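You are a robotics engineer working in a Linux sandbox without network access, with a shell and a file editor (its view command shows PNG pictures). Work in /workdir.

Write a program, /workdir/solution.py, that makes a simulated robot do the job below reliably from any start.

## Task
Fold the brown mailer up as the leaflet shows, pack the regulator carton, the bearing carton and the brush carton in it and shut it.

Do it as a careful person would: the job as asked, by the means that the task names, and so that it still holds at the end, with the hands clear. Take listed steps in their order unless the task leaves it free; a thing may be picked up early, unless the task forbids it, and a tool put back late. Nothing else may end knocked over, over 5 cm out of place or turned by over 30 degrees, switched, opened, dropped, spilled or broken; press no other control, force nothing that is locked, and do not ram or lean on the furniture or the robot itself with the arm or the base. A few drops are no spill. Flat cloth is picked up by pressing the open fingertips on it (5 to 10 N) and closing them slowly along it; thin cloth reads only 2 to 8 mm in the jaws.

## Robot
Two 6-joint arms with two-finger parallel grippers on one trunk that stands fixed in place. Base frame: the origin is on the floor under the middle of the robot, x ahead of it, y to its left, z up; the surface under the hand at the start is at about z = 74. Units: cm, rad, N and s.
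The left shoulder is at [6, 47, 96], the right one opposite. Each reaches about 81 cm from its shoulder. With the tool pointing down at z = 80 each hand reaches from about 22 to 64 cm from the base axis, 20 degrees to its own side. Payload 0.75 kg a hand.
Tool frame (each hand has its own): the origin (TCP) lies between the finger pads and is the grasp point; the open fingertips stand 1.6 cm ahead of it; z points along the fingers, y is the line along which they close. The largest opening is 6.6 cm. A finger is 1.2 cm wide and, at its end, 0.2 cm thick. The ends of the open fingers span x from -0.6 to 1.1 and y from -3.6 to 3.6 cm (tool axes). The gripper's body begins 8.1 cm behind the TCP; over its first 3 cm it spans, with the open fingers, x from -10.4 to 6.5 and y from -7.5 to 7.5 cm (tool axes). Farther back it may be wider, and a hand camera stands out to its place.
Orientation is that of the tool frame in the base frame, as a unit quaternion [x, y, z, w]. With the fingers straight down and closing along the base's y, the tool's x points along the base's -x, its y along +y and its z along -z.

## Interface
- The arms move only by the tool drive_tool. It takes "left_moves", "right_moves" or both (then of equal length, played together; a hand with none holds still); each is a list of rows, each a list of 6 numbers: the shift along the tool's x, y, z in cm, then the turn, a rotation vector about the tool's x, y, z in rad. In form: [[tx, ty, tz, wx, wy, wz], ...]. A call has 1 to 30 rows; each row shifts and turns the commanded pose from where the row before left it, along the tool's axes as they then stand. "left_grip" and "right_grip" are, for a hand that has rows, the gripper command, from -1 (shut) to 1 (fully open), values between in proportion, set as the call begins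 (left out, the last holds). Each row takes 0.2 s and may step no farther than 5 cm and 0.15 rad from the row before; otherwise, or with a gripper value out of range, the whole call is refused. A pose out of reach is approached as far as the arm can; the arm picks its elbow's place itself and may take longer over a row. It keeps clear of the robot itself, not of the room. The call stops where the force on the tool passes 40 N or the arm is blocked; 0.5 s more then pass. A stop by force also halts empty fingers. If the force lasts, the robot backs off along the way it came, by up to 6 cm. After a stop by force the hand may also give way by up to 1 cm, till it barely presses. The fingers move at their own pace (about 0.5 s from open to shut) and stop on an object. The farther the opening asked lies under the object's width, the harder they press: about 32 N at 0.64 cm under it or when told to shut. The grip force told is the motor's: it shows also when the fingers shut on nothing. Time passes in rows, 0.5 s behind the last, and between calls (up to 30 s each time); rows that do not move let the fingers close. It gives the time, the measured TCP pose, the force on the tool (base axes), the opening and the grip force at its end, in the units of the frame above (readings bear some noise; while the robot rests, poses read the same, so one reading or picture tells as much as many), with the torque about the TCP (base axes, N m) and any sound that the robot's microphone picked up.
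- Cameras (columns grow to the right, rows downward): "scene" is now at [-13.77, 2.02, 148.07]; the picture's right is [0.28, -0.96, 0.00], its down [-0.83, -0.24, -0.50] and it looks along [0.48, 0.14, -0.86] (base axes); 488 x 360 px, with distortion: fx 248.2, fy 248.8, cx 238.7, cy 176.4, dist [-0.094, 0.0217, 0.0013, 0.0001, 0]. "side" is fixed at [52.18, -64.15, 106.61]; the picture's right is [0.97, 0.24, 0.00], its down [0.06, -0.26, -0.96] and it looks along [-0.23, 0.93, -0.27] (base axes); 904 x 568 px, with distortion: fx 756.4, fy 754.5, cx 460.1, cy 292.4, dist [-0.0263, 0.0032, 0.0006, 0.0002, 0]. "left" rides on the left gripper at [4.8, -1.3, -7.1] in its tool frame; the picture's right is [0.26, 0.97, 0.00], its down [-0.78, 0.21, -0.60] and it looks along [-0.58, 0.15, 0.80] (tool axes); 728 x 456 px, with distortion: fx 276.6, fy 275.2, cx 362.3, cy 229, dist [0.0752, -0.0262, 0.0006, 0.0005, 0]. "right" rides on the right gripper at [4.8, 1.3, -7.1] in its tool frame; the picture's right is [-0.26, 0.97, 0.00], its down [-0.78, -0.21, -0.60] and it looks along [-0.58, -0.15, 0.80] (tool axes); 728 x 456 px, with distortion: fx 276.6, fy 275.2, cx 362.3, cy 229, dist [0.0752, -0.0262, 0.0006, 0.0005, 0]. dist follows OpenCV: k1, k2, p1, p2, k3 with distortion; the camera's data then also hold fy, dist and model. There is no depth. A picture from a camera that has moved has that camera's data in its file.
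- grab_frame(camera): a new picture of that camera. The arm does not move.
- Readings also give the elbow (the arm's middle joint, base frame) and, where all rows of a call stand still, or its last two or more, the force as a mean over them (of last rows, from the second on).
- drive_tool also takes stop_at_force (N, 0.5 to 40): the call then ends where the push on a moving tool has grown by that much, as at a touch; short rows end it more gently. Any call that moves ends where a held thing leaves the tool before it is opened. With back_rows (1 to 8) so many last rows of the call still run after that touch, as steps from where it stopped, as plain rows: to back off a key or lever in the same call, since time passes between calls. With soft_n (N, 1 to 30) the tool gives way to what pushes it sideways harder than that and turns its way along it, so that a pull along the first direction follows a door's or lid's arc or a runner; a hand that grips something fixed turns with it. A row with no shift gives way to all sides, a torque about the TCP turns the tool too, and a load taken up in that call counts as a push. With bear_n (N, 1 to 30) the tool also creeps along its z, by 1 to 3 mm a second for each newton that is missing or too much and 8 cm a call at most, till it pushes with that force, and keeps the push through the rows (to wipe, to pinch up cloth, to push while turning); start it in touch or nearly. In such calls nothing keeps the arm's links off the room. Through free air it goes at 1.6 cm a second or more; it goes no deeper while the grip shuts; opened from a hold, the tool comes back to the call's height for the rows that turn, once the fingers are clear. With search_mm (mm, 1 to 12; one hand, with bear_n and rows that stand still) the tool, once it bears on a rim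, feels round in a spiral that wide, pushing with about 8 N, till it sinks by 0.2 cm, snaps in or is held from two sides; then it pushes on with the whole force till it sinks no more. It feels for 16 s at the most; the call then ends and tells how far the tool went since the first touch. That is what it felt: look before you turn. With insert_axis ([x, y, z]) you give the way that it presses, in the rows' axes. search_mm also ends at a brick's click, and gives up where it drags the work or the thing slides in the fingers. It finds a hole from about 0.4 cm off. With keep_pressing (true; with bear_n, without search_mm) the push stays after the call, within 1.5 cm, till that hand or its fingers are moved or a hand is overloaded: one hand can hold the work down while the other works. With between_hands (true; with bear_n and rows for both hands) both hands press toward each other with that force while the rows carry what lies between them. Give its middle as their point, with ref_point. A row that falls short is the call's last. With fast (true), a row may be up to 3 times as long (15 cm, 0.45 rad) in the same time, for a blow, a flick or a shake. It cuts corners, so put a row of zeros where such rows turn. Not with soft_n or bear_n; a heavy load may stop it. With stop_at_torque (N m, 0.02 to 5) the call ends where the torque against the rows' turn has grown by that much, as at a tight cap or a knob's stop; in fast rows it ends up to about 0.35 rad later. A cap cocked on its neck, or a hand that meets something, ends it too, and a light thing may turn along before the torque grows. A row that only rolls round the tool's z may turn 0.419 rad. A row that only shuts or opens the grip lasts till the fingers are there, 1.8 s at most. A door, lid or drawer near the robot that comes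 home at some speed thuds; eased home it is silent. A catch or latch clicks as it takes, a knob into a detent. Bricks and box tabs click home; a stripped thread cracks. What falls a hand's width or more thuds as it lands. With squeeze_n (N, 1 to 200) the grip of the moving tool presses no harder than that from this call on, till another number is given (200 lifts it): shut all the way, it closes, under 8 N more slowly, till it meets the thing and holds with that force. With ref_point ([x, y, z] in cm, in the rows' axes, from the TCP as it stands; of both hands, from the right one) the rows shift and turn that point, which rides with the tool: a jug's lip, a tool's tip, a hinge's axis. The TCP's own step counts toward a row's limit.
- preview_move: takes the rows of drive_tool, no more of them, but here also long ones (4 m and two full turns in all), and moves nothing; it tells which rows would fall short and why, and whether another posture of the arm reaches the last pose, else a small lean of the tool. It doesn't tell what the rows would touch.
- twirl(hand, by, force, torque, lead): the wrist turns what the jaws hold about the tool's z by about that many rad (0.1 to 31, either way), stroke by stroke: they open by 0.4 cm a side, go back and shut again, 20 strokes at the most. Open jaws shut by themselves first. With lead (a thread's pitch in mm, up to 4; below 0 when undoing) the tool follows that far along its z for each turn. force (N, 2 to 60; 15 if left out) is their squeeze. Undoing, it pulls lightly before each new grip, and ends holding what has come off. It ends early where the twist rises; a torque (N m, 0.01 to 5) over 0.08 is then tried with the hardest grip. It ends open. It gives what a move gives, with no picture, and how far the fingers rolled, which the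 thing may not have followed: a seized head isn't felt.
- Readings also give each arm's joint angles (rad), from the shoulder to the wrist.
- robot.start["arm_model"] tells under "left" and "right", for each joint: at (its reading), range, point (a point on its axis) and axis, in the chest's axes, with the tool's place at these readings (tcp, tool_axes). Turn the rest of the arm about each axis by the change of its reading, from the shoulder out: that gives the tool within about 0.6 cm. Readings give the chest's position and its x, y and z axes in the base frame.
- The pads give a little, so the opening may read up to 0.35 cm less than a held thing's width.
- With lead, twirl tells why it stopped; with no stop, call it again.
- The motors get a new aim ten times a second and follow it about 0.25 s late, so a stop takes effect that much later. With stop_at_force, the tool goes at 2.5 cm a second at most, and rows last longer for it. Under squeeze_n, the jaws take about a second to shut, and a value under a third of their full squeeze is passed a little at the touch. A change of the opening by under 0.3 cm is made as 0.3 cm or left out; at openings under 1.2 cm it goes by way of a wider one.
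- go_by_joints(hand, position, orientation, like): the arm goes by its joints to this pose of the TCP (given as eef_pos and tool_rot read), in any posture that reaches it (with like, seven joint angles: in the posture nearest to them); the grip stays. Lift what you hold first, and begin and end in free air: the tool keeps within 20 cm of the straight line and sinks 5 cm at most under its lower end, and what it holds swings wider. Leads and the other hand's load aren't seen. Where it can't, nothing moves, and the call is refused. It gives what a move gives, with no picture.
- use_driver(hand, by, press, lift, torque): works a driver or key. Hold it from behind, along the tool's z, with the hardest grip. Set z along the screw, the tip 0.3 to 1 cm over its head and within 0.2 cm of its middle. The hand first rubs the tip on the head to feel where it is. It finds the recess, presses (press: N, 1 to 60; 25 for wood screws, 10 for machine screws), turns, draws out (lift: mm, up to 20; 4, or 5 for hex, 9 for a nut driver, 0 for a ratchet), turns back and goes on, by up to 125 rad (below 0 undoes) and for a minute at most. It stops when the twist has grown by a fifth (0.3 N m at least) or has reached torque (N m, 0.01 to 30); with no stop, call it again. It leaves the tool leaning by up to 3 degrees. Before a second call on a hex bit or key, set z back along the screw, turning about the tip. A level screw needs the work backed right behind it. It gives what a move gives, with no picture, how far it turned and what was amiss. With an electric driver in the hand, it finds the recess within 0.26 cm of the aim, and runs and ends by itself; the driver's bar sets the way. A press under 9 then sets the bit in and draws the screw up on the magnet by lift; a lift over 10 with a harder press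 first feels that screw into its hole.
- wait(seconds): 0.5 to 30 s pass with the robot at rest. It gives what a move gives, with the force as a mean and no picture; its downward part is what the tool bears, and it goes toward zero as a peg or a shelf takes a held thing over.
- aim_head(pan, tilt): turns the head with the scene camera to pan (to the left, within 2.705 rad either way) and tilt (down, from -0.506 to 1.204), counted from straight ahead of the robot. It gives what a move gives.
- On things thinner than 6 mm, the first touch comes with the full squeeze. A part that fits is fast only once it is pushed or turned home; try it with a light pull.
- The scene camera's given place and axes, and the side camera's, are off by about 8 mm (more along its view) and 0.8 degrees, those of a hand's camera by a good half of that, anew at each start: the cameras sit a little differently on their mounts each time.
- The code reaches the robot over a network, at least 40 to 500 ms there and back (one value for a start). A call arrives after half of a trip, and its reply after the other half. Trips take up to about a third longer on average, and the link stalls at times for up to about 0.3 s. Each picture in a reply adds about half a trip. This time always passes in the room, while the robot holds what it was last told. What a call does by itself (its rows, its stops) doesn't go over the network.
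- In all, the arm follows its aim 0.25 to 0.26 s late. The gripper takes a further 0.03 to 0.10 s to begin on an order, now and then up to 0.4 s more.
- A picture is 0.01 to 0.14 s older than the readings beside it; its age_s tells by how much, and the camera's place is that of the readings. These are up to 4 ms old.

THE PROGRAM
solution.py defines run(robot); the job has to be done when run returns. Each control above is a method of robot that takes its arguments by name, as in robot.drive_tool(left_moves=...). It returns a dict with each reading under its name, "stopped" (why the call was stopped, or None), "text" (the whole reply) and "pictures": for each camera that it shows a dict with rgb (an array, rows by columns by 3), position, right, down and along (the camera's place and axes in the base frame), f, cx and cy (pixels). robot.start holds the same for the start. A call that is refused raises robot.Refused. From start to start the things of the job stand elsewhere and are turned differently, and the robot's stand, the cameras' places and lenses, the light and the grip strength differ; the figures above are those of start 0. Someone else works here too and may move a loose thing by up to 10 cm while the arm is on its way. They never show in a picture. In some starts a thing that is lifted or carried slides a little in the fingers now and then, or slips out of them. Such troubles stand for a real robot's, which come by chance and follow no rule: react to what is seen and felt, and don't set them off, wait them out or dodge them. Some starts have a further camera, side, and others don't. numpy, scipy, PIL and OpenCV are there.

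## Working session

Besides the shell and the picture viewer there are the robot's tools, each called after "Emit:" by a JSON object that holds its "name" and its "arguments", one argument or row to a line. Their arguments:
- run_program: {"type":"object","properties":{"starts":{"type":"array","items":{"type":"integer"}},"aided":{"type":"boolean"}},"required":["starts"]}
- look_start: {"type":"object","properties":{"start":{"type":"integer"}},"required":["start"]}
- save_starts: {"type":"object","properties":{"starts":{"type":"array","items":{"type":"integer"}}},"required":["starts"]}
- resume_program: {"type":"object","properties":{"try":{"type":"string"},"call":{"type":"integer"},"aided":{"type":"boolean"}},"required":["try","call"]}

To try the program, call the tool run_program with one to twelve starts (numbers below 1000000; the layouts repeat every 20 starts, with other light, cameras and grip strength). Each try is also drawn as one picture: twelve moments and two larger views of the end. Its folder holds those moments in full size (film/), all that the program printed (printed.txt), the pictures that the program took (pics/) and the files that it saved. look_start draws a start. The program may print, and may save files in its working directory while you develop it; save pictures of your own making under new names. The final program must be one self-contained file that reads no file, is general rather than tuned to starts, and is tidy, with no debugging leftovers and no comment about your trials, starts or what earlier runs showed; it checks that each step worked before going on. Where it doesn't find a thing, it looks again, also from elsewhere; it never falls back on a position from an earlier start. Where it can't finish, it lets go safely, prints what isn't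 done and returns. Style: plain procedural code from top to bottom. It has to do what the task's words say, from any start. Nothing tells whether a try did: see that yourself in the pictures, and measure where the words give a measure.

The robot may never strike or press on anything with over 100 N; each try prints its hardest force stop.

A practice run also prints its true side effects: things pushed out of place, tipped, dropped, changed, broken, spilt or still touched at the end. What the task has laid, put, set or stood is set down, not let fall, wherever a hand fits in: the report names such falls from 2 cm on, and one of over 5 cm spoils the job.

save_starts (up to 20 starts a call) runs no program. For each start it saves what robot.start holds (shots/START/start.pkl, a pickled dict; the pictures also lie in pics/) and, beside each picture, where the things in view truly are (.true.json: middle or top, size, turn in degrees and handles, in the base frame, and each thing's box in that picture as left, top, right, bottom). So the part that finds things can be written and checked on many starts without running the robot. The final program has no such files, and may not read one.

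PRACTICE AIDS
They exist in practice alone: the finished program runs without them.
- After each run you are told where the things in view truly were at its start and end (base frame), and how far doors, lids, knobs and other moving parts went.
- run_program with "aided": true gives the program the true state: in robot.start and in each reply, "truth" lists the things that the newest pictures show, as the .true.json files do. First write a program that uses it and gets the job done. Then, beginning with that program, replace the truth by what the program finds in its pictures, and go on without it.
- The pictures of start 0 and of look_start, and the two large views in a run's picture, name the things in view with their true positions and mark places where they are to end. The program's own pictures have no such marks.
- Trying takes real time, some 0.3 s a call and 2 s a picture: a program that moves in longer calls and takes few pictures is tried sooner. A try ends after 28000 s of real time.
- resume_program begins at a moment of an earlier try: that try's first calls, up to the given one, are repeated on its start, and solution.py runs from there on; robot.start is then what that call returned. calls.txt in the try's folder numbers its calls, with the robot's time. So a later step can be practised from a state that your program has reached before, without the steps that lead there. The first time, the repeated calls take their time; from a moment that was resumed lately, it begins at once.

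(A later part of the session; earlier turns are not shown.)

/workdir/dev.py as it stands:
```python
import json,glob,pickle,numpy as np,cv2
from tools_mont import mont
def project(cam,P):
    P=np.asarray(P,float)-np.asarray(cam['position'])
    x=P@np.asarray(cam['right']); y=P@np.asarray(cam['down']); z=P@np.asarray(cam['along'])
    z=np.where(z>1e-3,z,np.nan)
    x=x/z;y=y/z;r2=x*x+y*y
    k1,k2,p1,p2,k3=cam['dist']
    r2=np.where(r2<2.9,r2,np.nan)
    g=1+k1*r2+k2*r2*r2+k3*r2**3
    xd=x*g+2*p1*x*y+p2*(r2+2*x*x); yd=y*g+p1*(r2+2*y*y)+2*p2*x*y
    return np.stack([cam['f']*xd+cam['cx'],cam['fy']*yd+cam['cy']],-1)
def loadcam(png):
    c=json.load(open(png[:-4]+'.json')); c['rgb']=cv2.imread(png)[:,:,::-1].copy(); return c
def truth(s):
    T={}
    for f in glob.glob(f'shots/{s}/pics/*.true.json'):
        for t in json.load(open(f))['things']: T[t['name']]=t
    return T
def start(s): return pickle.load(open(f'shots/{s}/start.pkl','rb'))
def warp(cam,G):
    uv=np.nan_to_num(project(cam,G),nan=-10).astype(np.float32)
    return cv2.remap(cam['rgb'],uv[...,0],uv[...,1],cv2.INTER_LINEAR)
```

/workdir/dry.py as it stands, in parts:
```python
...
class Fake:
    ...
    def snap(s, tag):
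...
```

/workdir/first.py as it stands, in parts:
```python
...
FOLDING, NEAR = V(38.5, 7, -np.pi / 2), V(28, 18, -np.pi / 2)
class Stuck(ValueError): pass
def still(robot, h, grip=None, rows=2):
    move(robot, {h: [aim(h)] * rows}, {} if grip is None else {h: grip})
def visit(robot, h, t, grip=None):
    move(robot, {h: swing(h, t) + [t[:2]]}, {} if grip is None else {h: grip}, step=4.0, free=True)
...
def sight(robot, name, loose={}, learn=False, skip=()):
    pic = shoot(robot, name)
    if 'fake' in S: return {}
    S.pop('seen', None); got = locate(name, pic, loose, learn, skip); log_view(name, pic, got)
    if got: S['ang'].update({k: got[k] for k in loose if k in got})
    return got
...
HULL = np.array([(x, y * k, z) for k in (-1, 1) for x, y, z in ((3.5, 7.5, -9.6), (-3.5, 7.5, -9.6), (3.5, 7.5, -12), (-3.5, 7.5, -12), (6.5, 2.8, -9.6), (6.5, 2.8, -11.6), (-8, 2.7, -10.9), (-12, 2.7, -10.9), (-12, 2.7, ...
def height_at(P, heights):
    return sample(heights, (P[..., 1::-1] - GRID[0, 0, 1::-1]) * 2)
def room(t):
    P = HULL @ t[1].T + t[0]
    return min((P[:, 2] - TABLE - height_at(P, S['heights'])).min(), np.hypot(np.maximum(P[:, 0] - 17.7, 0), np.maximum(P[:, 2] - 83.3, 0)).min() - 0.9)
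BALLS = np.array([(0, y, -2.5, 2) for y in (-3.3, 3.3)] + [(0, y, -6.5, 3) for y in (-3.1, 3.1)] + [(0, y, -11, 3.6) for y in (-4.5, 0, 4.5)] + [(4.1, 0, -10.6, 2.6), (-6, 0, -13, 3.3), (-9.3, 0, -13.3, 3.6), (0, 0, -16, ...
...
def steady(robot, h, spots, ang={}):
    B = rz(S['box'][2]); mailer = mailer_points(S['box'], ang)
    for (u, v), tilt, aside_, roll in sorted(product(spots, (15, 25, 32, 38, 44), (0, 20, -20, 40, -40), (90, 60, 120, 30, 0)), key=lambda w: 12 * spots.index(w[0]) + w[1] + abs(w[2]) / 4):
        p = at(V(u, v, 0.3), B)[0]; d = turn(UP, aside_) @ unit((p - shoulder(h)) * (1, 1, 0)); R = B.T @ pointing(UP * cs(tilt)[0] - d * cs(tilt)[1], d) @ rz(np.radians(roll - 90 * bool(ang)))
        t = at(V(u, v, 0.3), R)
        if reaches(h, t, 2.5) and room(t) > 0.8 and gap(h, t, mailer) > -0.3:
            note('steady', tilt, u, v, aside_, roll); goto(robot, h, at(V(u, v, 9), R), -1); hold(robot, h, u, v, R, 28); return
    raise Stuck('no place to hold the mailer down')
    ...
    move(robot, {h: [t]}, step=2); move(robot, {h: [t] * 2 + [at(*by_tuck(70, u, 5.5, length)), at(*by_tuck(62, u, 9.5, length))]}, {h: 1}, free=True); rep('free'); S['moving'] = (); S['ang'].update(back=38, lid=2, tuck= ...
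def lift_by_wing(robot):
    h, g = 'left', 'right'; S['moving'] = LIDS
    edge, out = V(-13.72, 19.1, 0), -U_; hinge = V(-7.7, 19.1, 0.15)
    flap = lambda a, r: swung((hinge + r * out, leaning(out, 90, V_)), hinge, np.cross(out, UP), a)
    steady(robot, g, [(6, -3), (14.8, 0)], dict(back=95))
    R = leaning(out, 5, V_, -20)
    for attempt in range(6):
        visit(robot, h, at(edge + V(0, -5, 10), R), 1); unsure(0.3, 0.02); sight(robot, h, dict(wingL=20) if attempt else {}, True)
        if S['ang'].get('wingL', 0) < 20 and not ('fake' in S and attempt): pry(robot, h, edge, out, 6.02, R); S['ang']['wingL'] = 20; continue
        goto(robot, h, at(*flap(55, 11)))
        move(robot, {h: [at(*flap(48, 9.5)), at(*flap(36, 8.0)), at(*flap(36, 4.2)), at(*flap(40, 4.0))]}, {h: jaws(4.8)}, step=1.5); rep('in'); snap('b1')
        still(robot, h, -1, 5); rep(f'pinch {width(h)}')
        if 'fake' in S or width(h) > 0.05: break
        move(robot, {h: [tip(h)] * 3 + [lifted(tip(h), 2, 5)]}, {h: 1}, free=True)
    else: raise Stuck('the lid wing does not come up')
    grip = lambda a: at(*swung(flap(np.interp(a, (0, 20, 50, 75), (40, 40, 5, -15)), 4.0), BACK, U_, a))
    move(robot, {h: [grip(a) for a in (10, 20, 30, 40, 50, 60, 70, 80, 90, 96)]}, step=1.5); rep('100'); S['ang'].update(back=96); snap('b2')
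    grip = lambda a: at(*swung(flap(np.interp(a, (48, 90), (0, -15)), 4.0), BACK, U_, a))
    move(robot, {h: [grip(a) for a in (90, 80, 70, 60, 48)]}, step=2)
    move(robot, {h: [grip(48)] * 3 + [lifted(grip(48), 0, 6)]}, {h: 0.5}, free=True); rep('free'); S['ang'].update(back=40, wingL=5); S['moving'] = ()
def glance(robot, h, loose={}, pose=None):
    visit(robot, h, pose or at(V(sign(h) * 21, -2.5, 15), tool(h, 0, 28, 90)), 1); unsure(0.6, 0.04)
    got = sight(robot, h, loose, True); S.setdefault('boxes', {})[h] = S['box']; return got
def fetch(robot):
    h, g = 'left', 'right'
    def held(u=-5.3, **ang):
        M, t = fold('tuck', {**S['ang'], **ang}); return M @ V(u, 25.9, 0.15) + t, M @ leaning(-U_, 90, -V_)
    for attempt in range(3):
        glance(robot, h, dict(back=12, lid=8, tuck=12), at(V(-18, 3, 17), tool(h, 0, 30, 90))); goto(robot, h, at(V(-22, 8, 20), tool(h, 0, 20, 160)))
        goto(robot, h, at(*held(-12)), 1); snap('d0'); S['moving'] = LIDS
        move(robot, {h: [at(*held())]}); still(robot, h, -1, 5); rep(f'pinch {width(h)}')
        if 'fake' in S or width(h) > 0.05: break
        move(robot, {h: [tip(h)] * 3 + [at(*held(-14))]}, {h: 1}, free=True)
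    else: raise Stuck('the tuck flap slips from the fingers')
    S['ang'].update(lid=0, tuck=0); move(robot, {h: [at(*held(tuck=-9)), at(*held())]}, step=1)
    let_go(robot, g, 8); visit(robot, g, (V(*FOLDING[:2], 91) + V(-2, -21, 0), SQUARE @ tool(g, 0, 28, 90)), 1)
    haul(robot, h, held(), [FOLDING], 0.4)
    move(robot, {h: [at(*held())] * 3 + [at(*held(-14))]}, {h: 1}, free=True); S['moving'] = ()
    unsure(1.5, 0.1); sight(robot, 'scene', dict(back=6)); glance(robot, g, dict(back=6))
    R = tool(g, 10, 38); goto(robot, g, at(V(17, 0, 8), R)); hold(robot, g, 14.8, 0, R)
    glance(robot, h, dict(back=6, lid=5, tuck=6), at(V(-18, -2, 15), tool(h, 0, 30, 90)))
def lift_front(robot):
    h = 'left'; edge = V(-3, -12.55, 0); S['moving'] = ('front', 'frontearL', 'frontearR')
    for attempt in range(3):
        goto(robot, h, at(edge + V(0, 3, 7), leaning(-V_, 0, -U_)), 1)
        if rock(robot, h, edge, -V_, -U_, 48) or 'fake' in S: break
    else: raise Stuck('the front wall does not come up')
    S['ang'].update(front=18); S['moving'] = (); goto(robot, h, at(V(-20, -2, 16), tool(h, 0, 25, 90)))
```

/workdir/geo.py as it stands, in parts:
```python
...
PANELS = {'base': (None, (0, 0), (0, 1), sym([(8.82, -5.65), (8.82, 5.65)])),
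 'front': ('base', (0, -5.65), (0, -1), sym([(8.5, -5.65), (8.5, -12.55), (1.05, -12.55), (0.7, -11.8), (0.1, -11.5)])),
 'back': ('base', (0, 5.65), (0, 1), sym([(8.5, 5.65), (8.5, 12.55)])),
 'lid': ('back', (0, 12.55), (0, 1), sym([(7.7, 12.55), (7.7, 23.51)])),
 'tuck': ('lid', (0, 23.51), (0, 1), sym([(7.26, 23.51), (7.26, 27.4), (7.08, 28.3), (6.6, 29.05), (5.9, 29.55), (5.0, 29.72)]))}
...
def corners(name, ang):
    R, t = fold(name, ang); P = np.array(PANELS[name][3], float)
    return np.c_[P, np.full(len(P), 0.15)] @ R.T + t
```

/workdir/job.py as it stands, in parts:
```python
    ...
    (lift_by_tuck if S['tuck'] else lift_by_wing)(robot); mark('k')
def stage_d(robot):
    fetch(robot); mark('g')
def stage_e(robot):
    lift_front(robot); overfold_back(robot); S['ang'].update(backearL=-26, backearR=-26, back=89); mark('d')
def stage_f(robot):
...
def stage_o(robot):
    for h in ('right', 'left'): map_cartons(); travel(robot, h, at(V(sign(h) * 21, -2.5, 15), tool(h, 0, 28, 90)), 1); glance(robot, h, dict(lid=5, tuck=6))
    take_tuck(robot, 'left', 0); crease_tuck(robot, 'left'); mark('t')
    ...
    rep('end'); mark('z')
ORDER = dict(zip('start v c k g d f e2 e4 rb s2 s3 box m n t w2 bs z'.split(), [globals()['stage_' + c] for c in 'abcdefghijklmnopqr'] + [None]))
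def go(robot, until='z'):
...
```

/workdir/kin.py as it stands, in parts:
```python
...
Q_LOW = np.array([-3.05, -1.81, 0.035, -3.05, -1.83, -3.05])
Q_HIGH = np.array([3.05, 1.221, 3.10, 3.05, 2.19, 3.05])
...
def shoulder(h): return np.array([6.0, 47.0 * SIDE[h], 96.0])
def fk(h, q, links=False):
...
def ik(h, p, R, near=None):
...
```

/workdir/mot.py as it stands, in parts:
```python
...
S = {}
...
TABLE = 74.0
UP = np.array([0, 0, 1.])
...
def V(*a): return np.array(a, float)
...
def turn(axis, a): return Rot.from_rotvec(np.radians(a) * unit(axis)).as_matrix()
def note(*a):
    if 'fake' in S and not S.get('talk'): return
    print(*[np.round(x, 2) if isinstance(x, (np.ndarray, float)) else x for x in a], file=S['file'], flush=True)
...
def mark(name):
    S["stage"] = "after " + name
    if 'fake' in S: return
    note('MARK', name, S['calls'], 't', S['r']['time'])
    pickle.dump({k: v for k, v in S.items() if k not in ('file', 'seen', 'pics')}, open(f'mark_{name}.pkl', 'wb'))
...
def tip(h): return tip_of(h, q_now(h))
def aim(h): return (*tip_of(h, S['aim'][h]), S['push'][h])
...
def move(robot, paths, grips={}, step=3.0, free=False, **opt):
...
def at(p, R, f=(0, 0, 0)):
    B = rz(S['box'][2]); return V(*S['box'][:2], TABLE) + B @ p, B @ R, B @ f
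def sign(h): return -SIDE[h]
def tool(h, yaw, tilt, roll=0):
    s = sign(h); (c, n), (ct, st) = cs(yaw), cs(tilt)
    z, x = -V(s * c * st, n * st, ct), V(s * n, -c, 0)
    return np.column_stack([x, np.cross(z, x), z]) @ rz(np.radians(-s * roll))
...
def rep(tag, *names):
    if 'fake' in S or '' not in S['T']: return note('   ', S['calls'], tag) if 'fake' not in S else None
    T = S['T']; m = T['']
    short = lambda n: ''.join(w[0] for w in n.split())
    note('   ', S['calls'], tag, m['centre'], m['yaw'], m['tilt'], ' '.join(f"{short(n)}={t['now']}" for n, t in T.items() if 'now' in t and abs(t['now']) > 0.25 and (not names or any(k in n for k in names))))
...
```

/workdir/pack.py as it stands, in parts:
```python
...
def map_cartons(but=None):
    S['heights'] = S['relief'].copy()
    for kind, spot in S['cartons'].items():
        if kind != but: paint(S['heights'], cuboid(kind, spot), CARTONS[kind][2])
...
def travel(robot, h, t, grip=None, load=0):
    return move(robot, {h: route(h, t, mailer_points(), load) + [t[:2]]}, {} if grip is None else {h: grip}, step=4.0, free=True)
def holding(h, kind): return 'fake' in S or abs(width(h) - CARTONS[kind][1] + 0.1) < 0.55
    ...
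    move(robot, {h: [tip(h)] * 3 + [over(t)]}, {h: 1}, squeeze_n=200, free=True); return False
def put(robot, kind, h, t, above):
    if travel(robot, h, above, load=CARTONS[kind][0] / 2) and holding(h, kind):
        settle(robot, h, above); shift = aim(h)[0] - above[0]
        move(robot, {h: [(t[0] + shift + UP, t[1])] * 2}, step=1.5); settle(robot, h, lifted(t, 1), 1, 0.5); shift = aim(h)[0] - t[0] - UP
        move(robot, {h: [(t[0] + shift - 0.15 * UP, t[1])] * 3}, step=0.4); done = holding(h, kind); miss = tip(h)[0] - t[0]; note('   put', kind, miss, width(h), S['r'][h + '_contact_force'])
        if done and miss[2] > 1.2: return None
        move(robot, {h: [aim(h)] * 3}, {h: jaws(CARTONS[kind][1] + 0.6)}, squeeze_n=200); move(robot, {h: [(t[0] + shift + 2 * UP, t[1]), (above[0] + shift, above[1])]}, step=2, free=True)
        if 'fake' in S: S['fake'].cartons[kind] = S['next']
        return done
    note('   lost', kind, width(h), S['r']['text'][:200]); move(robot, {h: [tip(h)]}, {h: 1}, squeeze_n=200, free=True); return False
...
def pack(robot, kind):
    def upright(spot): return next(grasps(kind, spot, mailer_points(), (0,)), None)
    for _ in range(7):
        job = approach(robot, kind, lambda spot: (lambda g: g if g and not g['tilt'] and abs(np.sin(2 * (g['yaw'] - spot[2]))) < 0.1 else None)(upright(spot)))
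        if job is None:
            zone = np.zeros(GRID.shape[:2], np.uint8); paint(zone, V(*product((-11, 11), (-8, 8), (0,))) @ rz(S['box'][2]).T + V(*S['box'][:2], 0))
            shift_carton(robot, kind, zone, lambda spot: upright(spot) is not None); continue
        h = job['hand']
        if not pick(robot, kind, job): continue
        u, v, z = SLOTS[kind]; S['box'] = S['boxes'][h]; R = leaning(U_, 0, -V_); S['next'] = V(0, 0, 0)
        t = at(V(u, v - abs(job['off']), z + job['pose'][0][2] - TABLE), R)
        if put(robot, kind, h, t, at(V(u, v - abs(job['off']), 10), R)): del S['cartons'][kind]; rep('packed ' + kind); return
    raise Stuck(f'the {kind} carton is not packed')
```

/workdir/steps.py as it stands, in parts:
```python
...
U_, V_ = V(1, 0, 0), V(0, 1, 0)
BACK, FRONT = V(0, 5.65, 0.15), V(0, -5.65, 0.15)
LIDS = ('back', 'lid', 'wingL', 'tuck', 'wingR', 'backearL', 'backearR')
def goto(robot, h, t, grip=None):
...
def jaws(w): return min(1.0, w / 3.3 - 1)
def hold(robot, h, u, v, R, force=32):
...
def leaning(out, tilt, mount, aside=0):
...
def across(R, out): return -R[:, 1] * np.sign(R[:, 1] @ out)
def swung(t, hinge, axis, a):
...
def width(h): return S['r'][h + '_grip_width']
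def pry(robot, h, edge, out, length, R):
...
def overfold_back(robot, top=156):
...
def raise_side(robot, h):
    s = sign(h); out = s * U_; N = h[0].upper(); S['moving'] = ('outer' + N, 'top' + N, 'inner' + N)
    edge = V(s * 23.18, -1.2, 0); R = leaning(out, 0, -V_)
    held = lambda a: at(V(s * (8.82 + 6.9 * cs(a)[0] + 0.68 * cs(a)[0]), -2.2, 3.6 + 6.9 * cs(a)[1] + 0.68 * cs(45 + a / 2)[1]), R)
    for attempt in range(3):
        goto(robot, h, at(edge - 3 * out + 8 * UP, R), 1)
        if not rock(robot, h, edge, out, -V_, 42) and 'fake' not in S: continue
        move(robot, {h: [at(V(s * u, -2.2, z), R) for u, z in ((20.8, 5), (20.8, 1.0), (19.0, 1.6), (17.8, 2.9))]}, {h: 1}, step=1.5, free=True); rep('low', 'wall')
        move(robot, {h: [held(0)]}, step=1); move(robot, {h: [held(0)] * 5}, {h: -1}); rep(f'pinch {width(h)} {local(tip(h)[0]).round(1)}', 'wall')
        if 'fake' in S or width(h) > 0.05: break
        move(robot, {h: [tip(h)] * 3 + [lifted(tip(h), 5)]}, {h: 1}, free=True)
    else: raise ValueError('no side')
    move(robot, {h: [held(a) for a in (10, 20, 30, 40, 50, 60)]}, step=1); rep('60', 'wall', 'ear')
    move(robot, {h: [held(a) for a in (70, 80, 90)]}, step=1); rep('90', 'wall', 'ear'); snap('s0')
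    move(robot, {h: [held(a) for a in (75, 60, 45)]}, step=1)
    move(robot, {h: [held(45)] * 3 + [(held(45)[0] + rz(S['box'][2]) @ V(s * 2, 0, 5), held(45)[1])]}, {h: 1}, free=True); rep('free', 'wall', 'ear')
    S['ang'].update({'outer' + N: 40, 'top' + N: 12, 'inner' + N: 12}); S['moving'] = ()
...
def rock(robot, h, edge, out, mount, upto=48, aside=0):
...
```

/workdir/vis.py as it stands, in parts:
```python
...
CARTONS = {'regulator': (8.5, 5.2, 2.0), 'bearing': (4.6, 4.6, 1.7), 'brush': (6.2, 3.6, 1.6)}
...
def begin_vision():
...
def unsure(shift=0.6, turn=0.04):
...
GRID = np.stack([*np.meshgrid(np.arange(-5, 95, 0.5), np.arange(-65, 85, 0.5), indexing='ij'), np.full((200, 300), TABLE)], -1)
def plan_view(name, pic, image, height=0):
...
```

```bash
cd /workdir; cat > tmp/rel.py <<'E'
import sys; sys.path.insert(0,'/workdir')
from vis import *
from dev import start, truth
ims=[]
for n in (9,10,13,15):
    begin_vision(); pic=start(n)['pictures']['scene']
    top=np.dstack([plan_view('scene',pic,pic['rgb'][...,k]) for k in (2,1,0)]).astype(np.uint8)
    top=cv2.resize(top,None,fx=2,fy=2)
    for name in PANELS:
        P=corners(name,{})@rz(-np.pi/2).T+V(38.5,7,0); cv2.polylines(top,[((P[:,1::-1]-GRID[0,0,1::-1])*4).astype(np.int32)],True,(0,0,255))
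    ims.append(top[::-1,::-1][30:330,170:510])
cv2.imwrite('tmp/a.png',np.hstack(ims))
E
python tmp/rel.py
```

```text
(no output)
```

View /workdir/tmp/a.png

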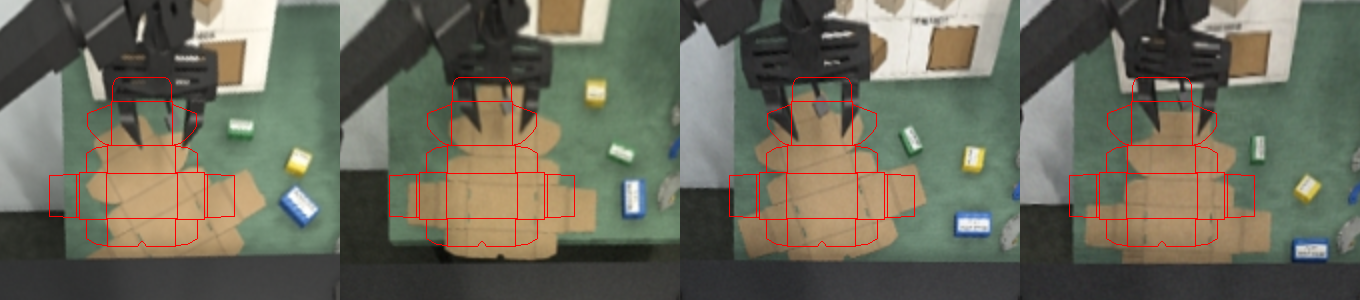

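```bash
cd /workdir; python - <<'E'
s=open('first.py').read()
a=s.index("    unsure(1.5, 0.1); sight(robot, 'scene', dict(back=6)); glance(robot, g")
s=s[:a]+'''    unsure(1.5, 0.1); sight(robot, 'scene', dict(back=6))
def lift_edge(robot, h, panel, edge, out, mount):
    S['moving'] = (panel, 'frontearL', 'frontearR')
    for attempt in range(4):
        got = glance(robot, h, {'back': 6, panel: 12}, at(V(sign(h) * 20, -4, 15), tool(h, 0, 24, 90)))
        if S['ang'].get(panel, 0) > 11: break
        goto(robot, h, at(edge - 3 * out + 7 * UP, leaning(out, 0, mount)), 1); S['ang'][panel] = 18 if rock(robot, h, edge, out, mount) or 'fake' in S else 5
    else: raise Stuck(f'the {panel} panel does not come up')
    S['moving'] = ()
def lift_edges(robot):
    lift_edge(robot, 'right', 'innerR', V(23.18, -1.2, 0), U_, -V_)
    lift_edge(robot, 'left', 'innerL', V(-23.18, -1.2, 0), -U_, -V_)
    lift_edge(robot, 'left', 'front', V(-3, -12.55, 0), -V_, -U_)
def hold_base(robot, g):
    glance(robot, g, dict(back=6, front=6)); R = tool(g, 10, 38); goto(robot, g, at(V(16, 0, 8), R)); hold(robot, g, 14.8, 0, R)
'''
open('first.py','w').write(s)
s=open('steps.py').read()
s=s.replace('''        goto(robot, h, at(edge - 3 * out + 8 * UP, R), 1)
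        if not rock(robot, h, edge, out, -V_, 42) and 'fake' not in S: continue
''','''        goto(robot, h, at(edge - 3 * out + 8 * UP, R), 1)
        if attempt: pry(robot, h, edge, out, 6.8, leaning(out, 5, -V_))
''')
open('steps.py','w').write(s)
s=open('job.py').read()
s=s.replace("    fetch(robot); mark('g')","    fetch(robot); mark('g0'); lift_edges(robot); mark('g')").replace("    lift_front(robot); overfold_back(robot);","    hold_base(robot, 'right'); glance(robot, 'left', dict(back=6, lid=5, tuck=6)); overfold_back(robot);")
s=s.replace("def stage_d(robot):\n    fetch(robot); mark('g0'); lift_edges(robot); mark('g')","def stage_d(robot):\n    fetch(robot); mark('g0')\ndef stage_D(robot):\n    lift_edges(robot); mark('g')").replace("k g d f","k g0 g d f").replace("'abcdefghijklmnopqr'","'abcdDefghijklmnopqr'")
s=s.replace("for h in ('right', 'left'): map_cartons(); travel(","for h in ('right', 'left'): map_cartons(); travel(")
open('job.py','w').write(s)
s=open('pack.py').read()
s=s.replace('''def put(robot, kind, h, t, above):
    if travel(robot, h, above, load=CARTONS[kind][0] / 2) and holding(h, kind):
''','''def put(robot, kind, h, t, above, gate=None):
    if travel(robot, h, gate or above, load=CARTONS[kind][0] / 2) and holding(h, kind) and (not gate or move(robot, {h: [above] * 2}, free=True)):
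''').replace("(above[0] + shift, above[1])]}, step=2, free=True)","(above[0] + shift, above[1]), gate or above]}, step=2, free=True)")
s=s.replace("at(V(u, v - abs(job['off']), 10), R)): del","at(V(u, v - abs(job['off']), 10), R), at(V(sign(h) * 19, -3, 11), R)): del")
open('pack.py','w').write(s)
E
cat > tmp/all.sh <<'E'
cd /workdir; for n in "$@"; do echo $n; done | xargs -P2 -I{} sh -c 'python dry.py {} > tmp/dry{}.txt 2>&1'
for n in "$@"; do echo "== $n"; grep -vE "fold_over<fold_front lb:lid=0.1|push_ear<stage_. .b:wing.=-0.1 .:table=0.4$|haul<stage_m|dip_lid<stage_q r:table=-0.1$" tmp/dry$n.txt | cut -c1-220; done
E
python dry.py 0 2>&1 | cut -c1-200; bash tmp/all.sh 1 2 3 4 5 6 7 8 9
```

```text
[('run', 3), ('go', 61), ('stage_D', 13), ('lift_edges', 155), ('lift_edge', 151), ('rock', 238)] right cannot reach [ 37.3 -12.3  76.8] [ 0.   -0.71 -0.7 ] [ 1.01203019  1.22778632  0.63026898 -0.422
   k goto<fetch l:table=0.4
time 277 calls 125
== 1
[('run', 3), ('go', 61), ('stage_D', 13), ('lift_edges', 155), ('lift_edge', 151), ('rock', 238)] right cannot reach [ 37.3 -12.3  76.8] [ 0.   -0.71 -0.7 ] [ 1.01203019  1.22778632  0.63026898 -0.42244462  1.96357077 -2
   k goto<fetch l:table=0.4
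time 253 calls 117
== 2
[('run', 3), ('go', 61), ('stage_D', 13), ('lift_edges', 155), ('lift_edge', 151), ('rock', 238)] right cannot reach [ 37.3 -12.3  76.8] [ 0.   -0.71 -0.7 ] [ 1.01203019  1.22778632  0.63026898 -0.42244462  1.96357077 -2
   k goto<fetch l:table=0.4
time 252 calls 116
== 3
[('run', 3), ('go', 61), ('stage_D', 13), ('lift_edges', 155), ('lift_edge', 151), ('rock', 238)] right cannot reach [ 37.3 -12.3  76.8] [ 0.   -0.71 -0.7 ] [ 1.01203019  1.22778632  0.63026898 -0.42244462  1.96357077 -2
   k goto<fetch l:table=0.4
time 219 calls 103
== 4
[('run', 3), ('go', 61), ('stage_D', 13), ('lift_edges', 155), ('lift_edge', 151), ('rock', 238)] right cannot reach [ 37.3 -12.3  76.8] [ 0.   -0.71 -0.7 ] [ 1.01203019  1.22778632  0.63026898 -0.42244462  1.96357077 -2
   k goto<fetch l:table=0.4
time 191 calls 91
== 5
[('run', 3), ('go', 61), ('stage_D', 13), ('lift_edges', 155), ('lift_edge', 151), ('rock', 238)] right cannot reach [ 37.3 -12.3  76.8] [ 0.   -0.71 -0.7 ] [ 1.01203019  1.22778632  0.63026898 -0.42244462  1.96357077 -2
   k goto<fetch l:table=0.4
time 267 calls 119
== 6
[('run', 3), ('go', 61), ('stage_D', 13), ('lift_edges', 155), ('lift_edge', 151), ('rock', 238)] right cannot reach [ 37.3 -12.3  76.8] [ 0.   -0.71 -0.7 ] [ 1.01203019  1.22778632  0.63026898 -0.42244462  1.96357077 -2
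   k goto<fetch l:table=0.4
time 261 calls 118
== 7
[('run', 3), ('go', 61), ('stage_D', 13), ('lift_edges', 155), ('lift_edge', 151), ('rock', 238)] right cannot reach [ 37.3 -12.3  76.8] [ 0.   -0.71 -0.7 ] [ 1.01203019  1.22778632  0.63026898 -0.42244462  1.96357077 -2
   k goto<fetch l:table=0.4
time 269 calls 120
== 8
[('run', 3), ('go', 61), ('stage_b', 7), ('clear_bench', 164)] the brush carton is out of reach
time 129 calls 60
== 9
[('run', 3), ('go', 61), ('stage_c', 9), ('lift_by_wing', 123)] left cannot reach [38.8 14.9 81.2] [ 0.55 -0.57 -0.6 ] [ 0.75797766  0.37866257  2.3485947   3.0684754   0.50857887 -1.97744015]
   c lift_by_wing<stage_c l:table=0.2
time 106 calls 57
```

```bash
cd /workdir; cat > tmp/t.py <<'E'
import sys; sys.path.insert(0,'/workdir')
from pack import *
S['box']=FOLDING; S['heights']=np.zeros(GRID.shape[:2])
for h,edge,out,mount in (('right',V(23.18,-1.2,0),U_,-V_),('right',V(23.18,-1.2,0),U_,V_),('left',V(-23.18,-1.2,0),-U_,-V_),('left',V(-3,-12.55,0),-V_,-U_)):
  for aside in (0,12,20,-12,-20):
    R=leaning(out,2.4,mount,aside); p=edge+0.5*out+across(R,out)*3.3; heel=p+across(R,out)*3.45; o=[]
    for a in (0,40,48):
        t=at(*swung((p,R),heel,np.cross(out,UP),a)); q=ik(h,t[0]-1.6*t[1][:,2],t[1])
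        o.append('none' if q is None else f'q2={q[1]:.2f} q5={q[4]:.2f} q6={q[5]:.2f} r={60.6-np.linalg.norm(fk(h,q,True)[1]-shoulder(h)):.1f} room={room(t):.1f}')
    print(h,mount[:2],aside,*o,sep=' | ')
E
python tmp/t.py
```

```text
right | [-0. -1.] | 0 | q2=0.66 q5=0.80 q6=-2.36 r=15.3 room=5.3 | q2=1.07 q5=1.73 q6=-2.11 r=3.7 room=4.1 | q2=1.23 q5=1.96 q6=-2.15 r=1.4 room=3.6
right | [-0. -1.] | 12 | q2=0.60 q5=0.59 q6=-2.07 r=18.3 room=4.6 | q2=0.97 q5=1.55 q6=-2.03 r=6.3 room=3.6 | q2=1.09 q5=1.74 q6=-2.08 r=3.9 room=3.2
right | [-0. -1.] | 20 | q2=0.59 q5=0.50 q6=-1.75 r=20.1 room=2.3 | q2=0.92 q5=1.45 q6=-1.95 r=8.1 room=2.0 | q2=1.03 q5=1.62 q6=-2.02 r=5.8 room=2.0
right | [-0. -1.] | -12 | q2=0.75 q5=1.04 q6=-2.51 r=12.1 room=4.5 | q2=1.22 q5=1.96 q6=-2.16 r=1.3 room=3.6 | none
right | [-0. -1.] | -20 | q2=0.83 q5=1.21 q6=-2.56 r=9.9 room=3.9 | none | none
right | [0. 1.] | 0 | q2=0.66 q5=0.80 q6=0.78 r=15.3 room=5.3 | q2=1.07 q5=1.73 q6=1.03 r=3.7 room=4.1 | q2=1.23 q5=1.96 q6=0.99 r=1.4 room=3.6
right | [0. 1.] | 12 | q2=0.75 q5=1.04 q6=0.63 r=12.1 room=4.6 | q2=1.22 q5=1.96 q6=0.99 r=1.3 room=3.6 | none
right | [0. 1.] | 20 | q2=0.83 q5=1.21 q6=0.58 r=9.9 room=4.1 | none | none
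right | [0. 1.] | -12 | q2=0.60 q5=0.59 q6=1.07 r=18.3 room=4.5 | q2=0.97 q5=1.55 q6=1.11 r=6.3 room=3.6 | q2=1.09 q5=1.74 q6=1.06 r=3.9 room=3.1
right | [0. 1.] | -20 | q2=0.59 q5=0.50 q6=1.40 r=20.1 room=3.9 | q2=0.92 q5=1.45 q6=1.19 r=8.1 room=3.1 | q2=1.03 q5=1.62 q6=1.12 r=5.8 room=2.7
left | [-0. -1.] | 0 | q2=0.47 q5=0.60 q6=-2.65 r=24.1 room=5.3 | q2=0.73 q5=1.33 q6=-2.10 r=14.7 room=4.1 | q2=0.81 q5=1.49 q6=-2.07 r=12.7 room=3.6
left | [-0. -1.] | 12 | q2=0.41 q5=0.34 q6=-2.31 r=27.9 room=4.6 | q2=0.66 q5=1.19 q6=-1.95 r=17.8 room=3.6 | q2=0.75 q5=1.34 q6=-1.96 r=15.7 room=3.2
left | [-0. -1.] | 20 | q2=0.40 q5=0.23 q6=-1.65 r=30.2 room=2.3 | q2=0.63 q5=1.11 q6=-1.82 r=20.0 room=2.0 | q2=0.71 q5=1.26 q6=-1.86 r=17.8 room=2.0
left | [-0. -1.] | -12 | q2=0.56 q5=0.87 q6=-2.78 r=20.2 room=4.5 | q2=0.81 q5=1.50 q6=-2.19 r=11.7 room=3.6 | q2=0.89 q5=1.65 q6=-2.15 r=9.8 room=3.1
left | [-0. -1.] | -20 | q2=0.64 q5=1.05 q6=-2.82 r=17.6 room=3.9 | q2=0.87 q5=1.62 q6=-2.24 r=9.8 room=3.1 | q2=0.95 q5=1.76 q6=-2.18 r=8.1 room=2.7
left | [-1. -0.] | 0 | q2=0.61 q5=0.75 q6=2.65 r=17.6 room=2.3 | q2=0.89 q5=1.49 q6=2.21 r=8.5 room=4.1 | q2=0.99 q5=1.65 q6=2.20 r=6.5 room=3.6
left | [-1. -0.] | 12 | q2=0.54 q5=0.48 q6=2.41 r=21.4 room=2.3 | q2=0.81 q5=1.30 q6=2.08 r=11.8 room=3.6 | q2=0.89 q5=1.46 q6=2.10 r=9.8 room=3.2
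left | [-1. -0.] | 20 | q2=0.51 q5=0.33 q6=2.02 r=23.8 room=2.2 | q2=0.76 q5=1.20 q6=1.97 r=14.0 room=3.2 | q2=0.84 q5=1.35 q6=2.01 r=12.0 room=2.8
left | [-1. -0.] | -12 | q2=0.71 q5=1.03 q6=2.74 r=13.7 room=2.3 | q2=1.01 q5=1.70 q6=2.28 r=5.4 room=3.6 | q2=1.11 q5=1.86 q6=2.26 r=3.6 room=3.1
left | [-1. -0.] | -20 | q2=0.80 q5=1.22 q6=2.78 r=11.1 room=2.2 | q2=1.10 q5=1.86 q6=2.31 r=3.4 room=3.1 | q2=1.22 q5=2.03 q6=2.29 r=1.8 room=2.7
```

```bash
cd /workdir; python - <<'E'
s=open('first.py').read()
s=s.replace("def lift_edge(robot, h, panel, edge, out, mount):","def lift_edge(robot, h, panel, edge, out, mount, aside=0):").replace("leaning(out, 0, mount)), 1); S['ang'][panel] = 18 if rock(robot, h, edge, out, mount)","leaning(out, 0, mount, aside)), 1); S['ang'][panel] = 18 if rock(robot, h, edge, out, mount, 48, aside)").replace("V(23.18, -1.2, 0), U_, -V_)","V(23.18, -1.2, 0), U_, -V_, 12)")
a=s.index("def lift_by_wing"); b=s.index("def glance")
s=s[:a]+'''def ease(h, poses):
    qs = [ik(h, t[0] - 1.6 * t[1][:, 2], t[1]) for t in poses]
    if any(q is None for q in qs): return -9
    return min(min(q[4] - 0.2, (Q_HIGH - q).min(), (q - Q_LOW).min(), (60.6 - np.linalg.norm(fk(h, q, True)[1] - shoulder(h))) / 8, room(t) / 2) for q, t in zip(qs, poses))
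def lift_by_wing(robot):
    h, g = 'left', 'right'; S['moving'] = LIDS
    edge, out = V(-13.72, 19.1, 0), -U_; hinge = V(-7.7, 19.1, 0.15)
    def grip(back, wing, skew, off=0):
        R = turn(UP, skew) @ leaning(out, 90, V_)
        return at(*swung(swung((hinge + 4 * out - off * R[:, 2], R), hinge, np.cross(out, UP), wing), BACK, U_, back))
    way_in = lambda skew: [grip(0, 56, skew, 7), grip(0, 48, skew, 5.5), grip(0, 38, skew, 4), grip(0, 38, skew), grip(0, 42, skew)]
    way_up = lambda skew: [grip(a, np.interp(a, (0, 20, 50, 75), (42, 40, 5, -15)), skew) for a in range(6, 97, 10)]
    way_out = lambda skew: [grip(a, np.interp(a, (48, 90), (0, -15)), skew) for a in (90, 80, 70, 60, 48)] + [grip(48, 0, skew, 6)]
    skew = max(range(-40, 41, 10), key=lambda k: min(0.3, ease(h, way_in(k) + way_up(k) + way_out(k))) - abs(k) / 1000); note('skew', skew, [round(ease(h, way_in(k) + way_up(k) + way_out(k)), 2) for k in range(-40, 41, 10)])
    steady(robot, g, [(6, -3), (14.8, 0)], dict(back=95)); R = leaning(out, 5, V_, -20)
    for attempt in range(7):
        visit(robot, h, at(edge + V(0, -5, 10), R), 1); unsure(0.3, 0.02); sight(robot, h, dict(wingL=20) if attempt else {}, True)
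        if S['ang'].get('wingL', 0) < 20: pry(robot, h, edge, out, 6.02, R); S['ang']['wingL'] = 22; continue
        goto(robot, h, way_in(skew)[0], jaws(4.4)); move(robot, {h: way_in(skew)}, step=1.5); rep('in'); snap('b1')
        still(robot, h, -1, 5); rep(f'pinch {width(h)}')
        if 'fake' in S or width(h) > 0.05: break
        move(robot, {h: [tip(h)] * 3 + way_in(skew)[:1]}, {h: jaws(4.4)}, free=True)
    else: raise Stuck('the lid wing does not come up')
    move(robot, {h: way_up(skew)}, step=1.5); rep('100'); S['ang'].update(back=96); snap('b2')
    move(robot, {h: way_out(skew)[:-1]}, step=2)
    move(robot, {h: [aim(h)] * 3 + way_out(skew)[-1:]}, {h: 0.5}, free=True); rep('free'); S['ang'].update(back=40, wingL=5); S['moving'] = ()
'''+s[b:]
open('first.py','w').write(s)
E
for n in 9 10 13 15; do TALK=1 timeout 20 python dry.py $n 2>&1 | grep -E "skew|steady|cannot" | cut -c1-250; done
```

```text
skew -20 [np.float64(-0.76), np.float64(-0.88), np.float64(-0.49), np.float64(-3.75), np.float64(-3.89), np.float64(-3.96), np.float64(-4.04), np.float64(-4.15), np.float64(-4.27)]
steady 15 6 -3 0 60
skew -10 [-9, -9, -9, np.float64(0.06), np.float64(0.01), np.float64(-1.13), np.float64(-2.08), np.float64(-1.91), np.float64(-2.73)]
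steady 15 6 -3 0 90
skew 0 [np.float64(-1.33), np.float64(-0.88), np.float64(-0.49), np.float64(-0.18), np.float64(0.01), np.float64(-1.13), np.float64(-4.05), np.float64(-4.22), np.float64(-4.29)]
steady 15 6 -3 0 60
skew -10 [-9, -9, np.float64(0.11), np.float64(0.25), np.float64(0.01), np.float64(-1.13), np.float64(-2.2), np.float64(-2.9), np.float64(-2.73)]
steady 15 6 -3 20 90
```

```bash
cd /workdir; cat > tmp/t.py <<'E'
import sys; sys.path.insert(0,'/workdir')
from pack import *
S['heights']=np.zeros(GRID.shape[:2]); h='left'
edge, out = V(-13.72, 19.1, 0), -U_; hinge = V(-7.7, 19.1, 0.15)
def grip(back, wing, skew, off=0):
    R = turn(UP, skew) @ leaning(out, 90, V_)
    return at(*swung(swung((hinge + 4 * out - off * R[:, 2], R), hinge, np.cross(out, UP), wing), BACK, U_, back))
way_in = lambda skew: [grip(0, 56, skew, 7), grip(0, 48, skew, 5.5), grip(0, 38, skew, 4), grip(0, 38, skew), grip(0, 42, skew)]
way_up = lambda skew: [grip(a, np.interp(a, (0, 20, 50, 75), (42, 40, 5, -15)), skew) for a in range(6, 97, 10)]
way_out = lambda skew: [grip(a, np.interp(a, (48, 90), (0, -15)), skew) for a in (90, 80, 70, 60, 48)] + [grip(48, 0, skew, 6)]
for b in ((28,-3,-62),(35.5,1.3,-93),(34,5,-72),(31,3,-92)):
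    S['box']=V(b[0],b[1],np.radians(b[2])); print(b)
    for k in range(-40,41,10):
        P=way_in(k)+way_up(k)+way_out(k); qs=[ik(h, t[0] - 1.6 * t[1][:, 2], t[1]) for t in P]
        if any(q is None for q in qs): continue
        qs=np.array(qs); print('  ',k,'q5 %.2f..%.2f'%(qs[:,4].min(),qs[:,4].max()),'q4 %.2f..%.2f'%(qs[:,3].min(),qs[:,3].max()),'q6 %.2f..%.2f'%(qs[:,5].min(),qs[:,5].max()),'q2 %.2f'%qs[:,1].max(),'room %.1f'%min(room(t) for t in P), np.argmin([room(t) for t in P]))
E
python tmp/t.py
```

```text
(28, -3, -62)
   -40 q5 0.28..1.28 q4 0.91..2.13 q6 -2.50..0.07 q2 0.82 room -0.2 3
   -30 q5 0.56..1.07 q4 0.93..2.48 q6 -2.89..0.06 q2 0.73 room 0.7 3
   -20 q5 0.55..1.22 q4 0.96..2.57 q6 -3.04..0.06 q2 0.65 room 1.5 3
   -10 q5 0.46..1.46 q4 1.00..2.76 q6 -3.14..0.09 q2 0.63 room 1.2 14
   0 q5 0.32..1.75 q4 1.00..3.12 q6 -3.11..3.08 q2 0.77 room -0.5 14
   10 q5 0.06..2.04 q4 -3.14..3.12 q6 -3.10..3.12 q2 0.95 room -0.7 14
   20 q5 0.25..2.24 q4 -2.94..3.13 q6 -3.12..3.09 q2 1.09 room -1.9 20
   30 q5 0.51..2.31 q4 -3.10..3.02 q6 -3.12..3.08 q2 1.18 room -3.8 20
   40 q5 0.75..2.38 q4 -3.14..2.87 q6 -3.09..3.10 q2 1.25 room -5.5 20
(35.5, 1.3, -93)
   -10 q5 0.92..1.54 q4 0.62..1.57 q6 -2.52..0.18 q2 1.16 room 2.1 3
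   0 q5 0.76..1.62 q4 0.64..1.80 q6 -2.59..0.07 q2 1.01 room 2.5 19
   10 q5 0.60..1.73 q4 0.70..2.07 q6 -2.64..-0.01 q2 1.06 room 0.2 20
   20 q5 0.47..1.85 q4 0.83..2.36 q6 -2.66..-0.13 q2 1.14 room -1.9 20
   30 q5 0.19..1.98 q4 1.31..2.69 q6 -2.65..-0.56 q2 1.22 room -3.8 20
   40 q5 0.20..2.12 q4 -3.12..3.00 q6 -2.62..-1.77 q2 1.30 room -5.5 20
(34, 5, -72)
   -40 q5 0.68..1.72 q4 0.75..1.40 q6 -2.25..0.18 q2 1.06 room -0.2 3
   -30 q5 0.85..1.44 q4 0.73..1.64 q6 -2.55..0.09 q2 0.94 room 0.7 3
   -20 q5 0.80..1.31 q4 0.74..1.77 q6 -2.76..0.04 q2 0.83 room 1.5 3
   -10 q5 0.66..1.39 q4 0.78..1.99 q6 -2.90..0.01 q2 0.74 room 2.1 3
   0 q5 0.56..1.56 q4 0.85..2.31 q6 -3.01..-0.03 q2 0.77 room 2.5 19
   10 q5 0.39..1.74 q4 0.97..2.66 q6 -3.08..-0.11 q2 0.88 room 0.2 20
   20 q5 0.12..1.92 q4 1.50..2.97 q6 -3.13..-0.55 q2 1.01 room -1.9 20
   30 q5 0.21..2.13 q4 -3.14..3.07 q6 -3.04..3.13 q2 1.14 room -3.8 20
   40 q5 0.49..2.31 q4 -2.97..3.08 q6 -3.04..3.13 q2 1.24 room -5.5 20
(31, 3, -92)
   -20 q5 1.02..1.57 q4 0.65..1.41 q6 -2.55..0.14 q2 1.10 room 1.5 3
   -10 q5 0.88..1.51 q4 0.66..1.63 q6 -2.66..0.03 q2 0.97 room 2.1 3
   0 q5 0.71..1.63 q4 0.70..1.87 q6 -2.74..-0.04 q2 0.90 room 2.5 19
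   10 q5 0.61..1.75 q4 0.80..2.15 q6 -2.80..-0.13 q2 0.96 room 0.2 20
   20 q5 0.38..1.88 q4 1.03..2.48 q6 -2.83..-0.32 q2 1.05 room -1.9 20
   30 q5 0.16..2.03 q4 1.79..2.78 q6 -2.84..-1.19 q2 1.14 room -3.8 20
   40 q5 0.31..2.17 q4 -2.97..3.09 q6 -2.83..-1.90 q2 1.22 room -5.5 20
```

```bash
cd /workdir; python - <<'E'
s=open('first.py').read()
s=s.replace("[grip(0, 56, skew, 7), grip(0, 48, skew, 5.5), grip(0, 38, skew, 4), grip(0, 38, skew), grip(0, 42, skew)]","[grip(0, 56, skew, 7), grip(0, 48, skew, 5.5), grip(0, 42, skew, 4), grip(0, 42, skew)]").replace("jaws(4.4)","jaws(4.9)").replace("get('wingL', 0) < 20: pry(robot, h, edge, out, 6.02, R); S['ang']['wingL'] = 22","get('wingL', 0) < 22: pry(robot, h, edge, out, 6.02, R); S['ang']['wingL'] = 25")
s=s.replace("def room(t):\n    P = HULL @ t[1].T + t[0]\n    return min((P[:, 2] - TABLE - height_at(P, S['heights'])).min(),","def room(t, least=0):\n    P = HULL @ t[1].T + t[0]; below = height_at(P, S['heights'])\n    return min((P[:, 2] - TABLE - below * (below > least)).min(),").replace("room(t) / 2)","room(t, 2.6) / 5)").replace("[round(ease(h, way_in(k) + way_up(k) + way_out(k)), 2) for k in range(-40, 41, 10)]","ease(h, way_in(skew) + way_up(skew) + way_out(skew))")
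open('first.py','w').write(s)
E
for n in 9 10 13 15; do TALK=1 timeout 20 python dry.py $n 2>&1 | grep -E "skew|steady|cannot" | cut -c1-250; done; bash tmp/all.sh 0 1 2 3 4 5 6 7 9 10 11 12 13 14 15 16 17 18 19
```

```text
skew -30 0.18
steady 15 6 -3 0 60
skew 0 0.22
steady 15 6 -3 0 90
skew -20 0.3
steady 15 6 -3 0 60
skew 0 0.32
steady 15 6 -3 20 90
== 0
   k goto<fetch l:table=0.4
   f push_ear<stage_g lb:innerL=0.2 lb:wingL=-0.1 l:table=0.4
   e2 push_ear<stage_h rb:innerR=0.2 rb:wingR=-0.1 r:table=0.4
time 995 calls 453
== 1
   k goto<fetch l:table=0.4
   f push_ear<stage_g lb:innerL=0.2 lb:wingL=-0.1 l:table=0.4
   e2 push_ear<stage_h rb:innerR=0.2 rb:wingR=-0.1 r:table=0.4
time 974 calls 446
== 2
   k goto<fetch l:table=0.4
   f push_ear<stage_g lb:innerL=0.2 lb:wingL=-0.1 l:table=0.4
   e2 push_ear<stage_h rb:innerR=0.2 rb:wingR=-0.1 r:table=0.4
time 989 calls 455
== 3
   k goto<fetch l:table=0.4
   f push_ear<stage_g lb:innerL=0.2 lb:wingL=-0.1 l:table=0.4
   e2 push_ear<stage_h rb:innerR=0.2 rb:wingR=-0.1 r:table=0.4
time 947 calls 440
== 4
[('run', 3), ('go', 61)] the regulator carton is not packed
   k goto<fetch l:table=0.4
   f push_ear<stage_g lb:innerL=0.2 lb:wingL=-0.1 l:table=0.4
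   e2 push_ear<stage_h rb:innerR=0.2 rb:wingR=-0.1 r:table=0.4
time 746 calls 366
== 5
   k goto<fetch l:table=0.4
   f push_ear<stage_g lb:innerL=0.2 lb:wingL=-0.1 l:table=0.4
   e2 push_ear<stage_h rb:innerR=0.2 rb:wingR=-0.1 r:table=0.4
time 992 calls 448
== 6
[('run', 3), ('go', 61)] the brush carton is not packed
   k goto<fetch l:table=0.4
   f push_ear<stage_g lb:innerL=0.2 lb:wingL=-0.1 l:table=0.4
   e2 push_ear<stage_h rb:innerR=0.2 rb:wingR=-0.1 r:table=0.4
time 893 calls 422
== 7
   k goto<fetch l:table=0.4
   f push_ear<stage_g lb:innerL=0.2 lb:wingL=-0.1 l:table=0.4
   e2 push_ear<stage_h rb:innerR=0.2 rb:wingR=-0.1 r:table=0.4
time 998 calls 449
== 9
   c lift_by_wing<stage_c l:table=-0.4
   c still<lift_by_wing l:table=-0.4
   f push_ear<stage_g lb:innerL=0.2 lb:wingL=-0.1 l:table=0.4
   e2 push_ear<stage_h rb:innerR=0.2 rb:wingR=-0.1 r:table=0.4
time 856 calls 398
== 10
   f push_ear<stage_g lb:innerL=0.2 lb:wingL=-0.1 l:table=0.4
   e2 push_ear<stage_h rb:innerR=0.2 rb:wingR=-0.1 r:table=0.4
time 878 calls 407
== 11
   k goto<fetch l:table=0.4
   f push_ear<stage_g lb:innerL=0.2 lb:wingL=-0.1 l:table=0.4
   e2 push_ear<stage_h rb:innerR=0.2 rb:wingR=-0.1 r:table=0.4
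time 983 calls 447
== 12
   k goto<fetch l:table=0.4
   f push_ear<stage_g lb:innerL=0.2 lb:wingL=-0.1 l:table=0.4
   e2 push_ear<stage_h rb:innerR=0.2 rb:wingR=-0.1 r:table=0.4
time 956 calls 440
== 13
   f push_ear<stage_g lb:innerL=0.2 lb:wingL=-0.1 l:table=0.4
   e2 push_ear<stage_h rb:innerR=0.2 rb:wingR=-0.1 r:table=0.4
time 853 calls 397
== 14
[('run', 3), ('go', 61), ('stage_b', 7), ('clear_bench', 164)] the brush carton is out of reach
time 89 calls 45
== 15
[('run', 3), ('go', 61)] the regulator carton is not packed
   f push_ear<stage_g lb:innerL=0.2 lb:wingL=-0.1 l:table=0.4
   e2 push_ear<stage_h rb:innerR=0.2 rb:wingR=-0.1 r:table=0.4
   m pick<shift_carton rb:wingR=-0.1
   m put<shift_carton rb:wingR=0.1
time 719 calls 355
== 16
   k goto<fetch l:table=0.4
   f push_ear<stage_g lb:innerL=0.2 lb:wingL=-0.1 l:table=0.4
   e2 push_ear<stage_h rb:innerR=0.2 rb:wingR=-0.1 r:table=0.4
   m pick<shift_carton r:table=0.2
   m put<shift_carton r:table=0.0
time 1023 calls 462
== 17
   k goto<fetch l:table=0.4
   f push_ear<stage_g lb:innerL=0.2 lb:wingL=-0.1 l:table=0.4
   e2 push_ear<stage_h rb:innerR=0.2 rb:wingR=-0.1 r:table=0.4
time 986 calls 446
== 18
   k goto<fetch l:table=0.4
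   f push_ear<stage_g lb:innerL=0.2 lb:wingL=-0.1 l:table=0.4
   e2 push_ear<stage_h rb:innerR=0.2 rb:wingR=-0.1 r:table=0.4
time 979 calls 448
== 19
[('run', 3), ('go', 61), ('stage_b', 7), ('clear_bench', 164)] the regulator carton is out of reach
time 62 calls 34
```

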